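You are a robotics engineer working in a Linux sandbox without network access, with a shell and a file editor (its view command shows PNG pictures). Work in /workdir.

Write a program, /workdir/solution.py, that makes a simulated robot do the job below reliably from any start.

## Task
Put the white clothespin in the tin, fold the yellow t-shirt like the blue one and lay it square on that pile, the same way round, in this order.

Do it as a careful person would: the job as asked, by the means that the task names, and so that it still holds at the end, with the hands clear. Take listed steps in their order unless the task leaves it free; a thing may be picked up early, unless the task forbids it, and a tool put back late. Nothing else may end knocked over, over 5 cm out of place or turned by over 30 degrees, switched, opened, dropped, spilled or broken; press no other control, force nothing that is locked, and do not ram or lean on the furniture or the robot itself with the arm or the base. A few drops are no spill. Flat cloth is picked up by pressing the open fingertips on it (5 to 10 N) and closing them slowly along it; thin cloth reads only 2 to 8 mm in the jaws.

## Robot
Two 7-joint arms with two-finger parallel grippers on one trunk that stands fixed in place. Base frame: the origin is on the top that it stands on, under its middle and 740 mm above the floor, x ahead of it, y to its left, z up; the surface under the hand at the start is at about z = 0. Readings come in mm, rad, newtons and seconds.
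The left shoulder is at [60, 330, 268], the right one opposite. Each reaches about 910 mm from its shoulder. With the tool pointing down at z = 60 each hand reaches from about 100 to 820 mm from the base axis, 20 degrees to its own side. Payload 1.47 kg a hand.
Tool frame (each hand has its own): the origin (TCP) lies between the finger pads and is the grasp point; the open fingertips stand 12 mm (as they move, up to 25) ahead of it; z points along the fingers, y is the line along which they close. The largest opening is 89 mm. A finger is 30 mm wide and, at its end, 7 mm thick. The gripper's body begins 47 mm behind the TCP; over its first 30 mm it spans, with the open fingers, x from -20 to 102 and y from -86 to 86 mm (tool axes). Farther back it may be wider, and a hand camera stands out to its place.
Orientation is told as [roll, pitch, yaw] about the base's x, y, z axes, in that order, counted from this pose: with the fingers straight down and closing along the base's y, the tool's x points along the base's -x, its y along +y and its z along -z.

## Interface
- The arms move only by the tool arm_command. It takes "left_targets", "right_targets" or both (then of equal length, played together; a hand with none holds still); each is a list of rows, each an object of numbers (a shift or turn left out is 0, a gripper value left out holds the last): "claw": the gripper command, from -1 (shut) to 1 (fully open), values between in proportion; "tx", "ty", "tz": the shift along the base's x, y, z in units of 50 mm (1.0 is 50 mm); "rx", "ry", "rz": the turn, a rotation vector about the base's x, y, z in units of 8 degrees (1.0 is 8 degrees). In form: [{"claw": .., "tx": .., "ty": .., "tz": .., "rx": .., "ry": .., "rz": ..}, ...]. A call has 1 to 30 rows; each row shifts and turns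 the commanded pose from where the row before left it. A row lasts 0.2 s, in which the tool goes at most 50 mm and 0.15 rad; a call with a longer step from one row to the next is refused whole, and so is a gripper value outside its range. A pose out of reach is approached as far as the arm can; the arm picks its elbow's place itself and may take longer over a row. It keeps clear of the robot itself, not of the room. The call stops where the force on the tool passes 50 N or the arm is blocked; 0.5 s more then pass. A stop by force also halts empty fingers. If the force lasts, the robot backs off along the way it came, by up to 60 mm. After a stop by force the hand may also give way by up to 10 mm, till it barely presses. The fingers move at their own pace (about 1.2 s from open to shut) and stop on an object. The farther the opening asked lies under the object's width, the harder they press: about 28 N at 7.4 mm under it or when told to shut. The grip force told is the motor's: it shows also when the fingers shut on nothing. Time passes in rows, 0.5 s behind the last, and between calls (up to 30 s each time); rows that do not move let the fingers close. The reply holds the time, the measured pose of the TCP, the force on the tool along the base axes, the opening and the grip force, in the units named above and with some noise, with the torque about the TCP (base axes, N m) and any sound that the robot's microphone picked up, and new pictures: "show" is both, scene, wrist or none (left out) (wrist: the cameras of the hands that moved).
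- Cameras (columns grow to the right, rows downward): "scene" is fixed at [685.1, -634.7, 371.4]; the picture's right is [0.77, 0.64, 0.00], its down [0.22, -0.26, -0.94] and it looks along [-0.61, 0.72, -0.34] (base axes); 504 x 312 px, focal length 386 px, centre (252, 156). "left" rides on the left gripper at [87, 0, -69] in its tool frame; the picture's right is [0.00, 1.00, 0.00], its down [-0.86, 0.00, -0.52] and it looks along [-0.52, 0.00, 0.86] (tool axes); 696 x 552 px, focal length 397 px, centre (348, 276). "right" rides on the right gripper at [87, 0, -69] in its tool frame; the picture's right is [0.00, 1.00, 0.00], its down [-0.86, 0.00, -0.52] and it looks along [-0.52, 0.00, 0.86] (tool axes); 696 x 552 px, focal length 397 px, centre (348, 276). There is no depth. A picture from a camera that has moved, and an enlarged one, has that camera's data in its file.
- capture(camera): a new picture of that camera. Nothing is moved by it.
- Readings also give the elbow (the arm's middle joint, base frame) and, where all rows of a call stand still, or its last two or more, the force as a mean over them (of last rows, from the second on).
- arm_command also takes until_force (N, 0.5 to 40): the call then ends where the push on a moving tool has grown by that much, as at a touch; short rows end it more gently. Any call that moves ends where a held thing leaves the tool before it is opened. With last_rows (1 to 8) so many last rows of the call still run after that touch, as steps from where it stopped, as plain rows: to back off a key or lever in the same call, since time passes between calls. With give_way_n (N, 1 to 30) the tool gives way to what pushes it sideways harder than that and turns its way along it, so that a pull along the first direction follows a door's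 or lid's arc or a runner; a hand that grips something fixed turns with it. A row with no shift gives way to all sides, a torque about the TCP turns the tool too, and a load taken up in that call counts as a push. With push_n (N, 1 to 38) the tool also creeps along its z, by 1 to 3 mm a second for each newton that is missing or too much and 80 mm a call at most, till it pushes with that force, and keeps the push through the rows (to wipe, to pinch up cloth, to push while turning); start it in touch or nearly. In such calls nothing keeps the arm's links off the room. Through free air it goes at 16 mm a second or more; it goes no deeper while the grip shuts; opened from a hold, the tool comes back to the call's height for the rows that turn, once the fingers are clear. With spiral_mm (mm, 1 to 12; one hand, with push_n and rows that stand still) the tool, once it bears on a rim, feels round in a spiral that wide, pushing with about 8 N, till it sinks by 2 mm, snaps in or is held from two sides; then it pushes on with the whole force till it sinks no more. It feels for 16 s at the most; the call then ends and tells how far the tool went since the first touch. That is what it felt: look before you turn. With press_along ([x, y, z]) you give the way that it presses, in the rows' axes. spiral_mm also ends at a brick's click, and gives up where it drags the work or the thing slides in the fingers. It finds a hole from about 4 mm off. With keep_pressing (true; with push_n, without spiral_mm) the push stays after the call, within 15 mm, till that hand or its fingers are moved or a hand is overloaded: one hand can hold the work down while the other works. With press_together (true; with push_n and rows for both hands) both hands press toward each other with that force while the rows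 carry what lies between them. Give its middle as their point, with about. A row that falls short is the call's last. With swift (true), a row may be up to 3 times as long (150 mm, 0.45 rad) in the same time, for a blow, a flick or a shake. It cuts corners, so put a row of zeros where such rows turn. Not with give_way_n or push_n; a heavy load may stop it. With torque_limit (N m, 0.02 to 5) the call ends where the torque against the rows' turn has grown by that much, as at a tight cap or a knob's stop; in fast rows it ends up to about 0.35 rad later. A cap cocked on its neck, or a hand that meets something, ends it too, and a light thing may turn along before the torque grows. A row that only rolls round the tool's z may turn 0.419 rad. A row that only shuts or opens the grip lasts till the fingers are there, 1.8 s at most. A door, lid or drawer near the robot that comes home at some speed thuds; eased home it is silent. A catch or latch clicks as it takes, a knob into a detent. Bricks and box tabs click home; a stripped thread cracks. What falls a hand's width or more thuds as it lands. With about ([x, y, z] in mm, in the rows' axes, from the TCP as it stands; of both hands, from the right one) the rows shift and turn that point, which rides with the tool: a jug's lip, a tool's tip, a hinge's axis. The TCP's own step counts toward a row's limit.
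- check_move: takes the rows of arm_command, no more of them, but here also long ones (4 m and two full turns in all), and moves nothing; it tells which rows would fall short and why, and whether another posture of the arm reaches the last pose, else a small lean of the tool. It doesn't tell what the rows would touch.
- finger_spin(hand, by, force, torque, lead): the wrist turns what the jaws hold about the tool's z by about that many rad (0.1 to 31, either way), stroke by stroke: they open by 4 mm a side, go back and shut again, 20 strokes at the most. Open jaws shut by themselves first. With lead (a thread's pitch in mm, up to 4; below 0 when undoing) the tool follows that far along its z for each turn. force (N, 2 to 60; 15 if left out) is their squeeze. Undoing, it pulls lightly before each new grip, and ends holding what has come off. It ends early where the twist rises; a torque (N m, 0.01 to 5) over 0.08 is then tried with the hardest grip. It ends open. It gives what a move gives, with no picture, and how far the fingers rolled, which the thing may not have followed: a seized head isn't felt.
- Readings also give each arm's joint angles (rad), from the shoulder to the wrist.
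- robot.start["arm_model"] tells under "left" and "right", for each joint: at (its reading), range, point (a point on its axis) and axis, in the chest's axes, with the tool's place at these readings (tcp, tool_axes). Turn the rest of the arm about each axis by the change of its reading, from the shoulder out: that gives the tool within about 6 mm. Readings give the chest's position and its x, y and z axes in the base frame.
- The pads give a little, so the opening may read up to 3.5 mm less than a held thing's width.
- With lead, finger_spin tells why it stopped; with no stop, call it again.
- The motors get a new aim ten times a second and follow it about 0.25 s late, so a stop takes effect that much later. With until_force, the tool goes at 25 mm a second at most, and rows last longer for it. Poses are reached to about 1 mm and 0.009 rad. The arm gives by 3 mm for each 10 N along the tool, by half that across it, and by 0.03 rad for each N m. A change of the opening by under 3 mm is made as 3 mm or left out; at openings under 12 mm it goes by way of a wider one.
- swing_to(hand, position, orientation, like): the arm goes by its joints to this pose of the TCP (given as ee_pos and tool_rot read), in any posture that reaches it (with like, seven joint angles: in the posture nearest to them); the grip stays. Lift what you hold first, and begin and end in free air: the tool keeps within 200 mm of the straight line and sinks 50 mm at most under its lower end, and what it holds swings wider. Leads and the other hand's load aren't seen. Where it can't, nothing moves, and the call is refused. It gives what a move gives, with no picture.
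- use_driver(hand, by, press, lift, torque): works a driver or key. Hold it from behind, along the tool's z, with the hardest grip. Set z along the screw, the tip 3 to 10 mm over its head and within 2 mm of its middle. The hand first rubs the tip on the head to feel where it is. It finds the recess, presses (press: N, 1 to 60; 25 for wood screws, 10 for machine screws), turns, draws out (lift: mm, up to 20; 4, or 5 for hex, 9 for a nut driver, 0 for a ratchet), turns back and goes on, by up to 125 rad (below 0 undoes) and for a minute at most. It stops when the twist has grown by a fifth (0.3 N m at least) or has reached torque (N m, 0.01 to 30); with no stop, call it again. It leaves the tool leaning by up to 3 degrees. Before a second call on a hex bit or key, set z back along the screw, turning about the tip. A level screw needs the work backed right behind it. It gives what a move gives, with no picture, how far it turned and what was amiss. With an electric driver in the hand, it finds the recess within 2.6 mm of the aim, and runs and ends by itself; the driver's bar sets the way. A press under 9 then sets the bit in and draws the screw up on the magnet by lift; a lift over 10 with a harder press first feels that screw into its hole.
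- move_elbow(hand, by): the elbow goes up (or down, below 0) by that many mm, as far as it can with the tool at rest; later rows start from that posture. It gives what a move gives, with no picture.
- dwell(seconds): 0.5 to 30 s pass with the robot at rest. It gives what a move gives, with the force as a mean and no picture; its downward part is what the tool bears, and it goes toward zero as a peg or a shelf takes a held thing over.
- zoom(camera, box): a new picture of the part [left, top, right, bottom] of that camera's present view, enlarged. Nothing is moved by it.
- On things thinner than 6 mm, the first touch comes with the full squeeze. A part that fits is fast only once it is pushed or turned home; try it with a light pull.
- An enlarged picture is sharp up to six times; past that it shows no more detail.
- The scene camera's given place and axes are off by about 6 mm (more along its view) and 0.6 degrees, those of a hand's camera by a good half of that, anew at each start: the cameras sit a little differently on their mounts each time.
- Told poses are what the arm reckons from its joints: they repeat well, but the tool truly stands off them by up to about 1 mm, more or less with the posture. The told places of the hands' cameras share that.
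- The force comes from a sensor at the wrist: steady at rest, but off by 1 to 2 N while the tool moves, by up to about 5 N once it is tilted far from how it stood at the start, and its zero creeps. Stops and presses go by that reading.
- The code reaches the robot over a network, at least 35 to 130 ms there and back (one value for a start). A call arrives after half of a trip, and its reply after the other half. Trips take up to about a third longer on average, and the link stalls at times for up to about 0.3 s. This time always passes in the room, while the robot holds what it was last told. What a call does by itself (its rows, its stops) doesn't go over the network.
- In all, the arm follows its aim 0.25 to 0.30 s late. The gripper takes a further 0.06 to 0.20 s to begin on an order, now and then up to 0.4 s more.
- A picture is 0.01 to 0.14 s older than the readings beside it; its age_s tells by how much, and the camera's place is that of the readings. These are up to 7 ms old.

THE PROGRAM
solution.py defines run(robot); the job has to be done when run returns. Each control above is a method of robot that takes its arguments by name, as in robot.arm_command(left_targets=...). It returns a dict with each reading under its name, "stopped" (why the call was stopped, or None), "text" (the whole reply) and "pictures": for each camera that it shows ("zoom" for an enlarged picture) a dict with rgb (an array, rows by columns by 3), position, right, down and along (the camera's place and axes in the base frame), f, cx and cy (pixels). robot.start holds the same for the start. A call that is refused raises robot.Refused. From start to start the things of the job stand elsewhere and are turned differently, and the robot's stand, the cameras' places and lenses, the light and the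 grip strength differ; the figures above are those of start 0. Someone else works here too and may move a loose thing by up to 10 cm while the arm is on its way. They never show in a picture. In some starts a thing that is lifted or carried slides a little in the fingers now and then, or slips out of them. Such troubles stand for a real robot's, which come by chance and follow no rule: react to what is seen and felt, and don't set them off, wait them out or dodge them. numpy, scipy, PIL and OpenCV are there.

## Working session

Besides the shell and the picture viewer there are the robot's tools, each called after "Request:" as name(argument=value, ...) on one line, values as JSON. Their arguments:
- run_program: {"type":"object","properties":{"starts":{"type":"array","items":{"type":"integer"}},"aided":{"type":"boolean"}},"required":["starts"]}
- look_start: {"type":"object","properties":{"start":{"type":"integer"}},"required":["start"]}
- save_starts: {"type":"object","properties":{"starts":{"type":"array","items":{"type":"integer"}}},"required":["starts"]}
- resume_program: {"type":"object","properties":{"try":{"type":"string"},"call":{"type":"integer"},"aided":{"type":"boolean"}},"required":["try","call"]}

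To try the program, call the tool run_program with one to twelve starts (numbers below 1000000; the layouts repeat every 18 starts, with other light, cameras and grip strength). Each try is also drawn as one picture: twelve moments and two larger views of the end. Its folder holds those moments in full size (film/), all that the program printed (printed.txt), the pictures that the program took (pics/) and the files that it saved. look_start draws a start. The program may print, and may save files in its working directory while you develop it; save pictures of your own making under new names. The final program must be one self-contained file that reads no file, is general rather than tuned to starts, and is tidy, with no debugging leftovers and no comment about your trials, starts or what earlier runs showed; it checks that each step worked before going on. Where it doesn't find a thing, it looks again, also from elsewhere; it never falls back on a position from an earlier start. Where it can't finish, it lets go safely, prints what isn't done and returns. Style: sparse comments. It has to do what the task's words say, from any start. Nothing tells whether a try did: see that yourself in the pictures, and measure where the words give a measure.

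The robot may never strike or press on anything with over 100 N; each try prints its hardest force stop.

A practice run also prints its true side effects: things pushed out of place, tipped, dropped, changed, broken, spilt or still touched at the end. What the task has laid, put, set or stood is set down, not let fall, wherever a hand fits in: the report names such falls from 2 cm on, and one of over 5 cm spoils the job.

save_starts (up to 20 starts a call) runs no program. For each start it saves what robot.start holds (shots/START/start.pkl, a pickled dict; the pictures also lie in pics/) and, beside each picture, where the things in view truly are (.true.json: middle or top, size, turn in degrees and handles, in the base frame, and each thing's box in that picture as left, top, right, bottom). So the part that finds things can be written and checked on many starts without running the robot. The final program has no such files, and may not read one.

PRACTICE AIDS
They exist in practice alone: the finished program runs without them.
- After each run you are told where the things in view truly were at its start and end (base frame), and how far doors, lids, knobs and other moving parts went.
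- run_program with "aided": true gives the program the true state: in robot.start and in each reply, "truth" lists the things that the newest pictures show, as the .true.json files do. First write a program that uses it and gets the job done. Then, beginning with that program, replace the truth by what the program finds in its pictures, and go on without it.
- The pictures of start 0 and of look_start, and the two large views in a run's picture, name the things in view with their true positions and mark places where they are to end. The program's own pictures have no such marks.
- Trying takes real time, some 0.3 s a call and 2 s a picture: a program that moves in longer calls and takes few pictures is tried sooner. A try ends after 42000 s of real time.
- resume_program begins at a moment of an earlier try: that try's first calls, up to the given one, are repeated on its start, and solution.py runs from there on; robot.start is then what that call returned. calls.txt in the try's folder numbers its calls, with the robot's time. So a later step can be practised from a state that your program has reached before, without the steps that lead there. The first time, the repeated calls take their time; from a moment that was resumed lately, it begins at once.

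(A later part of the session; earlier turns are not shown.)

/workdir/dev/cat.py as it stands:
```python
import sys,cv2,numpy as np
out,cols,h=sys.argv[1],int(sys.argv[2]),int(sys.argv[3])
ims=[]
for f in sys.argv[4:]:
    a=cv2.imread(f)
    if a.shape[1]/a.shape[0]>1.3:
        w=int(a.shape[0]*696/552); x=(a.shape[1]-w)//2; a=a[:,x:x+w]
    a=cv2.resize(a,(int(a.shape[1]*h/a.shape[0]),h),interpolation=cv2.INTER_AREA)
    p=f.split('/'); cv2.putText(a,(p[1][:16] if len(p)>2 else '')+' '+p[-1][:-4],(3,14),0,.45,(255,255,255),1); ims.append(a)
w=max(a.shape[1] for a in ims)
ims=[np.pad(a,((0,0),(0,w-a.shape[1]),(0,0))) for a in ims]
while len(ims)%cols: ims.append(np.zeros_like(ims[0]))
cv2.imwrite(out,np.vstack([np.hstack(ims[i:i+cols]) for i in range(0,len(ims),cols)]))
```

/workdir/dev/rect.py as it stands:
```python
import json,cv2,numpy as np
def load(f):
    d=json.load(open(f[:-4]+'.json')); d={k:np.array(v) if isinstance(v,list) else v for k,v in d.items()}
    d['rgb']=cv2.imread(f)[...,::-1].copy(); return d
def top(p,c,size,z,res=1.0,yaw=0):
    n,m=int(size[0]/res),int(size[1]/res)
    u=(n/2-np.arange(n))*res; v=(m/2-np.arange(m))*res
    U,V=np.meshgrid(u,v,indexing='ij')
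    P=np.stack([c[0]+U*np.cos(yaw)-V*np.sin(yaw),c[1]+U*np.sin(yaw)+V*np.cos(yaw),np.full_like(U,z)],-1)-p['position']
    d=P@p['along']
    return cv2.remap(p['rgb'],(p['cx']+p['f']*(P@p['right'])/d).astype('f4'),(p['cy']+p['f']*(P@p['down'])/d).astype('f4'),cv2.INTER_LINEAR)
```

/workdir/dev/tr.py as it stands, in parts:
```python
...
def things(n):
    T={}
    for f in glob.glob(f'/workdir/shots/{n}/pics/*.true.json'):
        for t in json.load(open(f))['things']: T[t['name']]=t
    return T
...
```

View /workdir/out/a.png

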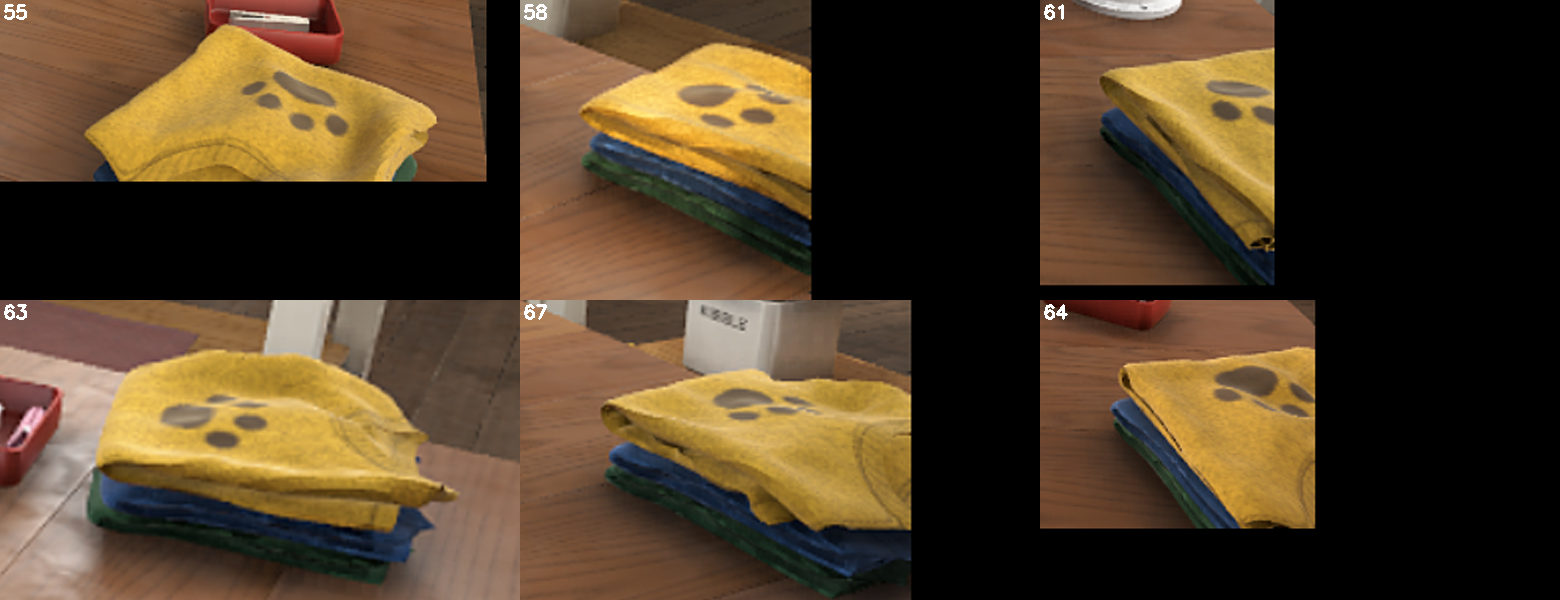

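```bash
cd /workdir; grep -v "   T" runs/013_start61/log.txt | sed -n 1,75p | cut -c1-150 | grep -v SHORT; tail -5 runs/013_start61/printed.txt; python3 dev/cat.py out/a.png 4 300 runs/013_start61/film/0[1-4]*.png runs/013_start60/pics/037_left.png out/m.png
```

```text
{'EDGE_SHARE': 0.42}
5.5 w17   l [305, 330, 367] f=[0.2, -0.1, 0.4] w=88.8 r [305, -200, 366] f=[-0.1, -0.3, -0.2] w=88.8
   find_pin None
   find_tin Tin(F(62,161,-71) 129x90 lane -11)
   find_pin F(322,-316,25)
7.1 w25   l [350, 396, 305] f=[-0.1, -0.1, 0.0] w=88.8
10.4 w36   r [65, 122, 152] f=[-0.2, -0.5, -0.1] w=88.8
   find_tin Tin(F(62,167,-71) 125x86 lane -9)
14.9 w54   r [283, -317, 132] f=[-0.2, -0.2, -0.1] w=88.8
   find_pin F(323,-315,24)
16.6 w61   r [323, -316, 71] f=[0.1, 0.1, 0.1] w=60.0
   find_pin F(324,-314,24)
18.1 w66   r [324, -314, 36] f=[0.1, -0.1, 0.1] w=32.0
20.5 w73 ['until_force']  r [324, -314, 4] f=[0.1, 0.0, 0.1] w=32.0
21.9 w77   r [324, -314, 4] f=[0.0, 0.0, 0.1] w=15.6
23.4 w83   r [324, -314, 56] f=[0.2, -0.3, 0.1] w=15.6
   pick_pin True
29.2 w112   r [54, 164, 56] f=[0.0, -0.1, -0.2] w=15.6
   find_tin Tin(F(62,168,-71) 121x84 lane -9)
30.1 w117   r [54, 164, 56] f=[-0.1, -0.3, -0.1] w=15.6
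32.3 w126 ['until_force']  r [55, 164, 19] f=[0.1, -0.2, -0.1] w=15.6
34.8 w137 ['until_force'] stopped in row 8 (right hand): the force on the tool changed by as much as was a r [54, 165, 7] f=[-0.1, 0.1, 0.7] w=15.6
36.0 w141   r [54, 165, 7] f=[0.1, -0.1, 0.1] w=26.0
37.4 w146   r [54, 164, 56] f=[0.0, -0.1, -0.1] w=26.0
   set_pin_down True
38.6 w150   r [54, 164, 106] f=[0.0, -0.1, 0.1] w=26.0
39.9 w154   r [54, 164, 105] f=[0.0, -0.2, 0.0] w=88.4
   find_pin F(55,162,-71)
   find_tin Tin(F(62,167,-71) 124x85 lane -9)
   pin_is_in_tin True
PIN DONE
40.9 w158   r [54, 164, 105] f=[0.0, -0.1, 0.1] w=88.4
41.8 w161   l [357, 401, 309] f=[0.0, 0.0, -0.2] w=88.8 r [54, 164, 105] f=[0.1, -0.1, 0.2] w=88.4
   find_blue F(381,301,0)
42.7 w165   r [54, 164, 105] f=[0.0, -0.2, 0.0] w=88.4
43.5 w169   r [54, 164, 105] f=[0.0, -0.1, 0.0] w=88.4
45.1 w174   l [396, 301, 286] f=[-0.1, 0.3, -0.1] w=88.8
   find_pile Cloth(F(304,269,15) 214x173 v -89..89)
   find_blue F(407,299,0)
46.0 w179   r [54, 164, 108] f=[0.1, -0.2, -0.1] w=88.4
46.9 w183   l [402, 312, 292] f=[0.2, 0.2, -0.1] w=88.8 r [54, 164, 108] f=[0.1, -0.1, -0.2] w=88.4
   find_yellow F(336,34,0)
47.8 w186   r [54, 164, 110] f=[-0.1, -0.3, 0.0] w=88.4
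48.7 w190   r [54, 164, 110] f=[-0.1, -0.4, -0.1] w=88.4
51.3 w199   l [400, 34, 441] f=[-0.1, 0.2, 0.2] w=88.8
52.2 w203   r [54, 164, 110] f=[0.0, -0.2, 0.0] w=88.4
53.1 w207   r [54, 164, 110] f=[-0.2, -0.2, -0.1] w=88.4
54.5 w212   l [328, -78, 444] f=[0.5, 0.3, -0.1] w=88.8
   see_cloth Cloth(F(135,-119,7) 449x331 v -259..259)
58.5 w226   r [146, -31, 113] f=[-0.1, -0.2, -0.1] w=31.6 l [531, 11, 114] f=[0.4, 0.2, -0.2] w=32.0
59.8 w240   r [147, -30, 5] f=[0.1, 0.0, 0.0] w=31.6 l [531, 14, 4] f=[0.2, 0.3, 0.1] w=32.0
61.0 w292 ['push_n']  r [147, -29, 2] f=[-0.6, -2.3, 9.5] w=32.0 l [533, 13, 1] f=[-2.0, 1.3, 8.7] w=32.0
68.0 w637 ['push_n']  r [148, -28, 2] f=[-0.3, -1.4, 7.4] w=4.0 l [533, 12, 2] f=[0.2, 1.1, 6.9] w=4.0
   pinch .
71.6 w896   r [134, 44, 7] f=[0.4, -0.5, 3.2] w=4.0 l [524, 89, 4] f=[0.0, -0.4, 1.9] w=4.0
72.8 w946   r [135, 45, 6] f=[0.2, 0.5, 0.6] w=26.0 l [524, 89, 4] f=[-0.1, 0.6, 1.3] w=26.0
74.1 w979   r [130, 80, 59] f=[-0.1, 0.2, 0.0] w=26.0 l [521, 123, 57] f=[0.5, 0.2, -0.2] w=26.0
75.1 w983   r [130, 79, 122] f=[0.0, 0.0, 0.3] w=26.0
77.0 w989   r [170, 62, 133] f=[0.0, 0.1, 0.0] w=88.8
78.0 w993   l [521, 123, 130] f=[0.4, 0.4, 0.0] w=26.0
80.7 w1001   l [332, -83, 427] f=[0.5, 0.1, -0.1] w=88.8
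   see_cloth Cloth(F(130,-72,7) 446x249 v -219..126)
```

View /workdir/out/a.png

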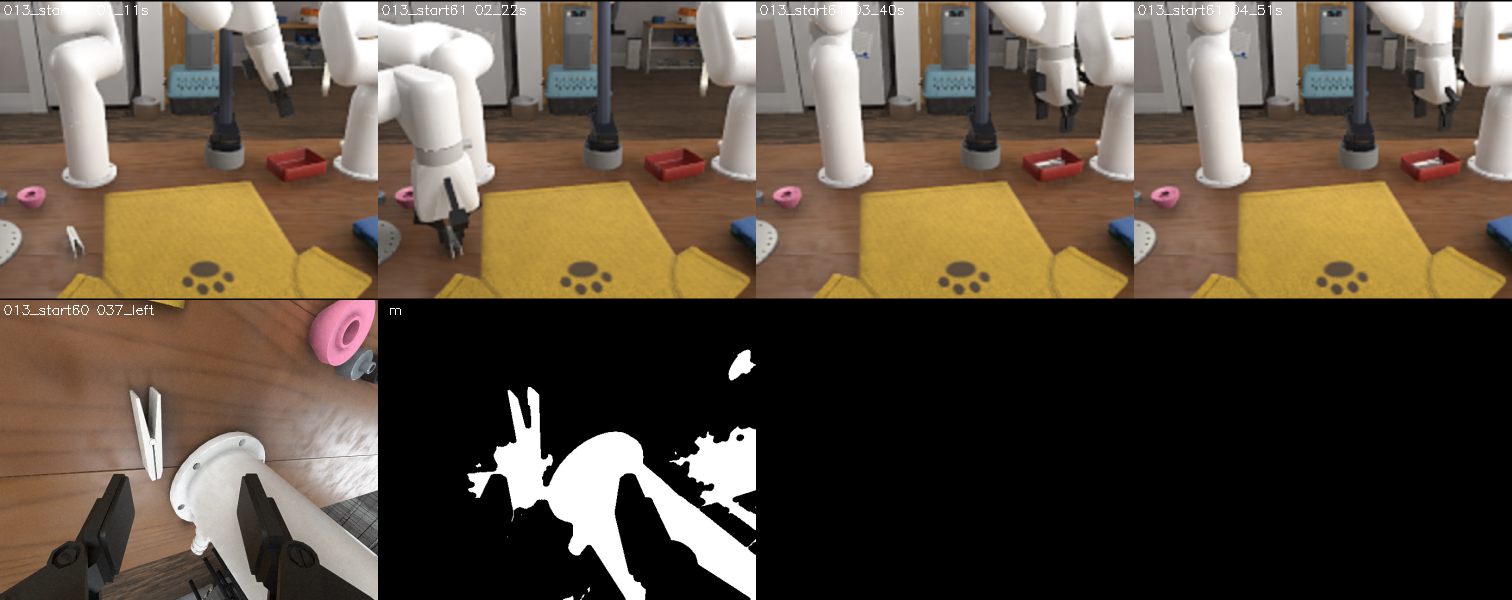

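```bash
cd /workdir; cat dev/t8.py; cat dev/tr.py; cat dev/mock.py | head -120; python3 - <<'E'
import sys; sys.path.insert(0,'dev')
from tr import things
import numpy as np
for n in range(18):
    T=things(n)
    T={t['name']:t for t in T} if isinstance(T,list) else T
    def g(k):
        t=[v for kk,v in T.items() if k in kk]
        if not t: return None
        t=t[0]; c=t.get('centre') or t.get('top'); return (int(c[0]),int(c[1]),t.get('yaw'))
    print(n,g('white cloth'),g('tin') if not g('red tin') else g('red tin'),g('yellow t'),g('blue t'))
E
```

```text
for f in ('p1_geo','p2_vis'): exec(open(f'dev/{f}.py').read())
import sys,glob; sys.path.insert(0,'dev')
from rect import load
for d in sorted(glob.glob('runs/012*')):
    r=[]
    for f in sorted(glob.glob(d+'/pics/*.png'))[:22]:
        if 'scene' in f or '000_' in f: continue
        p=Picture(load(f)); pin,tin=find_pin(p),find_tin(p)
        r.append(f[-13:-4].strip('/')+(' P(%.0f,%.0f)'%tuple(pin.origin) if pin else '')+(' T(%.0f,%.0f,%.0f)'%(*tin.frame.origin,tin.lane) if tin else ''))
    print(d[5:],' | '.join(r))
    f=sorted(glob.glob(d+'/pics/*_left.png'))[-1]; p=Picture(load(f)); o=yellow_outline(p)
    if o is not None and p.position[2]>500:
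        w=p.on_plane(o,3); c=measure(w,collar_heading(w),.5); print('   shirt',p.whole(o),c.frame.origin.round(),round(math.degrees(c.frame.heading),1),round(c.length),round(c.width))
import json,glob,numpy as np
def things(n):
    T={}
    for f in glob.glob(f'/workdir/shots/{n}/pics/*.true.json'):
        for t in json.load(open(f))['things']: T[t['name']]=t
    return T
if __name__=='__main__':
  for n in range(18):
    T=things(n); s=f'{n:2d} '
    for k in ['white clothespin','red tin','folded blue t-shirt']:
        if k in T:
            c=np.array(T[k]['centre'][:2]); s+=f"{k[:5]} ({c[0]:4.0f},{c[1]:4.0f}) yaw {T[k]['yaw']:4.0f} L{np.hypot(*(c-[60,330])):4.0f} R{np.hypot(*(c-[60,-330])):4.0f} | "
        else: s+=k[:5]+' ?'+' '*31+'| '
    print(s)
"""Kinematic stand-in with flat drawn things; only for catching coding errors."""
import sys, math, pickle, numpy as np, cv2, importlib.util, os
from scipy.spatial.transform import Rotation as Rot
os.makedirs('/workdir/out/mock_start%s' % sys.argv[1], exist_ok=True); os.chdir('/workdir/out/mock_start%s' % sys.argv[1])
if os.path.exists('log.txt'): os.remove('log.txt')
spec = importlib.util.spec_from_file_location('s', '/workdir/solution.py'); S = importlib.util.module_from_spec(spec); spec.loader.exec_module(S)
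sys.path.insert(0, '/workdir/dev'); from tr import things
N = int(sys.argv[1]); T = things(N); D = np.diag([-1., 1, -1]); FAIL = sys.argv[2:]
def box(F, a, b, c, d): return np.array([F(a, c), F(b, c), F(b, d), F(a, d)])
def fr(t, add=0): return S.Frame(t['centre'], math.radians(t['yaw'] + add))
class Robot:
    class Refused(Exception): pass
    def __init__(s):
        s.start = pickle.load(open(f'/workdir/shots/{N}/start.pkl', 'rb')); s.t = 0
        s.p = {h: np.array(s.start[h + '_ee_pos']) for h in S.HANDS}; s.R = {h: Rot.from_euler('xyz', s.start[h + '_tool_rot']).as_matrix() @ D for h in S.HANDS}
        s.w = dict(left=88.8, right=88.8); s.j = {h: s.start[h + '_joint angles'][6] for h in S.HANDS}; s.f = dict(left=0, right=0)
        c = np.array(T['yellow t-shirt']['own_corners'])[:, :2]; s.Y = S.Frame((c[0] + c[1]) / 2, S.bearing(c[0] - c[1]) - math.pi / 2)
        s.pin = fr(T['white clothespin']); s.tin = fr(T['red tin']); s.B = fr(T['folded blue t-shirt'], 90); s.stage = 0; s.held = None; s.cut = {}; s.grab = None
    def yellow(s):
        if s.stage >= 3: return box(s.Y, 0, 226, -90, 90), 18 if s.stage == 3 else 60
        h = [(0, 166), (290, 166), (270, 200), (347, 252), (432, 95), (448, 52), (434, 0)]
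        uv = np.array(h + [(u, -v) for u, v in h[::-1]], float)
        for side in s.cut: uv[:, 1] = side * np.minimum(side * uv[:, 1], 85)
        return np.array([s.Y(*q) for q in uv]), 3
    def pic(s, h):
        R = s.R[h]; P = s.p[h] + R @ [87, 0, -69]; A = R @ np.array([[0, 1, 0], [-.857, 0, -.516], [-.516, 0, .857]]).T
        im = np.full((552, 696, 3), (150, 105, 72), np.uint8)
        def draw(xy, z, col):
            q = (np.c_[xy, np.full(len(xy), z)] - P) @ A
            if q[:, 2].min() > 5: cv2.fillPoly(im, [(q[:, :2] / q[:, 2:] * 397.3 + [348, 276]).round().astype(np.int32)], col)
        draw(box(s.B, -107, 107, -87, 87), 37, (90, 130, 200)); draw(box(s.B, -80, -20, -30, 30), 42, (240, 240, 240))
        draw(*s.yellow(), (215, 175, 60))
        for z in (8, 20, 35): draw(box(s.tin, -62, 62, -42, 42), z, (170, 60, 55))
        draw(box(s.tin, -38, 38, 18, 35), 18, (230, 140, 175))
        if not s.held: draw(box(s.pin, -38, 38, -8, 8), 13, (240, 240, 238))
        return dict(rgb=im, position=P, right=A[:, 0], down=A[:, 1], along=A[:, 2], f=397.3, cx=348., cy=276.)
    def reply(s, stopped=None):
        r = dict(stopped=stopped, text='', t=s.t)
        for h in S.HANDS:
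            r.update({h + '_ee_pos': s.p[h].tolist(), h + '_tool_rot': Rot.from_matrix(s.R[h] @ D).as_euler('xyz').tolist(), h + '_grip_width': s.w[h], h + '_grip_force': 20 if s.held == h else 0,
                      h + '_contact_force': [0, 0, s.f[h]], h + '_joint angles': [0] * 6 + [s.j[h]]})
        return r
    def capture(s, camera): return dict(s.reply(), pictures={camera: s.pic(camera)})
    def check_move(s, **k): return dict(text='every row is in reach', stopped=None)
    def dwell(s, seconds): return s.reply()
    def arm_command(s, **k):
        hs = [h for h in S.HANDS if h + '_targets' in k]
        assert len({len(k[h + '_targets']) for h in hs}) == 1
        for h in hs:
            rows = k[h + '_targets']; assert 1 <= len(rows) <= 30; s.f[h] = 7 if 'push_n' in k else 0
            for r in rows:
                d = np.array([r.get(x, 0) for x in ('tx', 'ty', 'tz')]) * 50; w = np.radians(8) * np.array([r.get(x, 0) for x in ('rx', 'ry', 'rz')])
                assert np.linalg.norm(d) <= 50 and np.linalg.norm(w) <= .15, r
                a = S.polar(h, (s.p[h], s.R[h]))[3]; s.p[h] = s.p[h] + d; s.R[h] = Rot.from_rotvec(w).as_matrix() @ s.R[h]
                s.j[h] += S.wrap(S.polar(h, (s.p[h], s.R[h]))[3] - a) * (1 if h == 'left' else -1); assert abs(s.j[h]) < 3.2
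                tip = s.p[h] + 25 * s.R[h][:, 2]; assert tip[2] > -3, tip
                if 'claw' in r:
                    want = (r['claw'] + 1) * 44.5
                    if want < 10 and not s.held and not s.grab and tip[2] < 12 and np.linalg.norm(tip[:2] - s.pin.origin) < 12: s.held = h
                    if s.held == h and want > 20: s.held = None; s.pin = S.Frame(tip, S.bearing(s.R[h][:, 0]))
                    if want < 1 and 'push_n' in k and h == hs[0]: s.grab = (h, tip, s.Y.local(tip))
                    if s.grab and s.grab[0] == h and want > 20:
                        _, t0, uv = s.grab; s.grab = None; m = tip - t0
                        if 'thin' in FAIL: pass
                        elif s.stage < 2: side = np.sign(uv[1]); s.cut[side] = 1; s.Y = s.Y.moved(0, m[:2] @ s.Y.left + 16 * side); s.stage += 1
                        elif s.stage == 2: s.Y = s.Y.moved(157, 0); s.stage = 3
                        else: s.Y = S.Frame(tip, S.bearing(s.R[h][:, 0])).moved(-uv[0], -uv[1] - 9); s.stage = 4
                    s.w[h] = 15.6 if s.held == h else max(want, (0.1 if 'thin' in FAIL else 7.5) if s.grab else 0)
        s.t += .2 * len(rows) + .5
        return s.reply()
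r = Robot(); S.run(r); print('t', round(r.t), 'stage', r.stage, 'pin', r.tin.local(r.pin.origin).round(), 'packet', r.B.local(r.Y(113, 0)).round(), round(math.degrees(r.Y.heading - r.B.heading), 1))
0 (358, -301, 19.0) (224, 244, -75.0) (416, -39, None) (467, 365, -95.0)
1 (113, -159, -128.0) (211, 384, -76.0) (366, 11, None) (453, 408, -102.0)
2 (119, 121, -5.0) (117, 619, -117.0) (416, 261, None) (455, 662, -82.0)
3 (106, 104, 3.0) (134, 611, -105.0) (416, 261, None) (448, 676, -89.0)
4 (226, -291, 0.0) (223, 279, -112.0) (416, -39, None) (480, 376, -85.0)
5 (45, 98, -93.0) (117, 599, -90.0) (416, 261, None) (487, 654, -99.0)
6 (116, -228, 18.0) (234, 327, -57.0) (416, -39, None) (474, 380, -88.0)
7 (323, -314, 24.0) (62, 167, -71.0) (366, -89, None) (407, 299, -75.0)
8 (93, -205, -176.0) (192, 471, -72.0) (414, 75, None) (472, 471, -94.0)
9 (333, -267, -17.0) (316, 323, -84.0) (416, -39, None) (522, 342, -75.0)
10 (348, 58, -2.0) (138, 601, -125.0) (416, 261, None) (486, 644, -74.0)
11 (354, -19, -9.0) (117, 554, -95.0) (416, 261, None) (505, 663, -94.0)
12 (241, -373, 173.0) (278, 208, -66.0) (416, -89, None) (509, 299, -82.0)
13 (127, -146, -7.0) (223, 310, -86.0) (416, 61, None) (499, 461, -79.0)
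14 (65, -178, -2.0) (244, 398, -117.0) (366, 11, None) (488, 399, -93.0)
15 (235, -2, -25.0) (174, 594, -95.0) (416, 261, None) (463, 655, -99.0)
16 (73, -89, 149.0) (207, 375, -76.0) (416, 61, None) (464, 469, -91.0)
17 (160, 77, -104.0) (179, 563, -86.0) (416, 261, None) (494, 657, -94.0)
```

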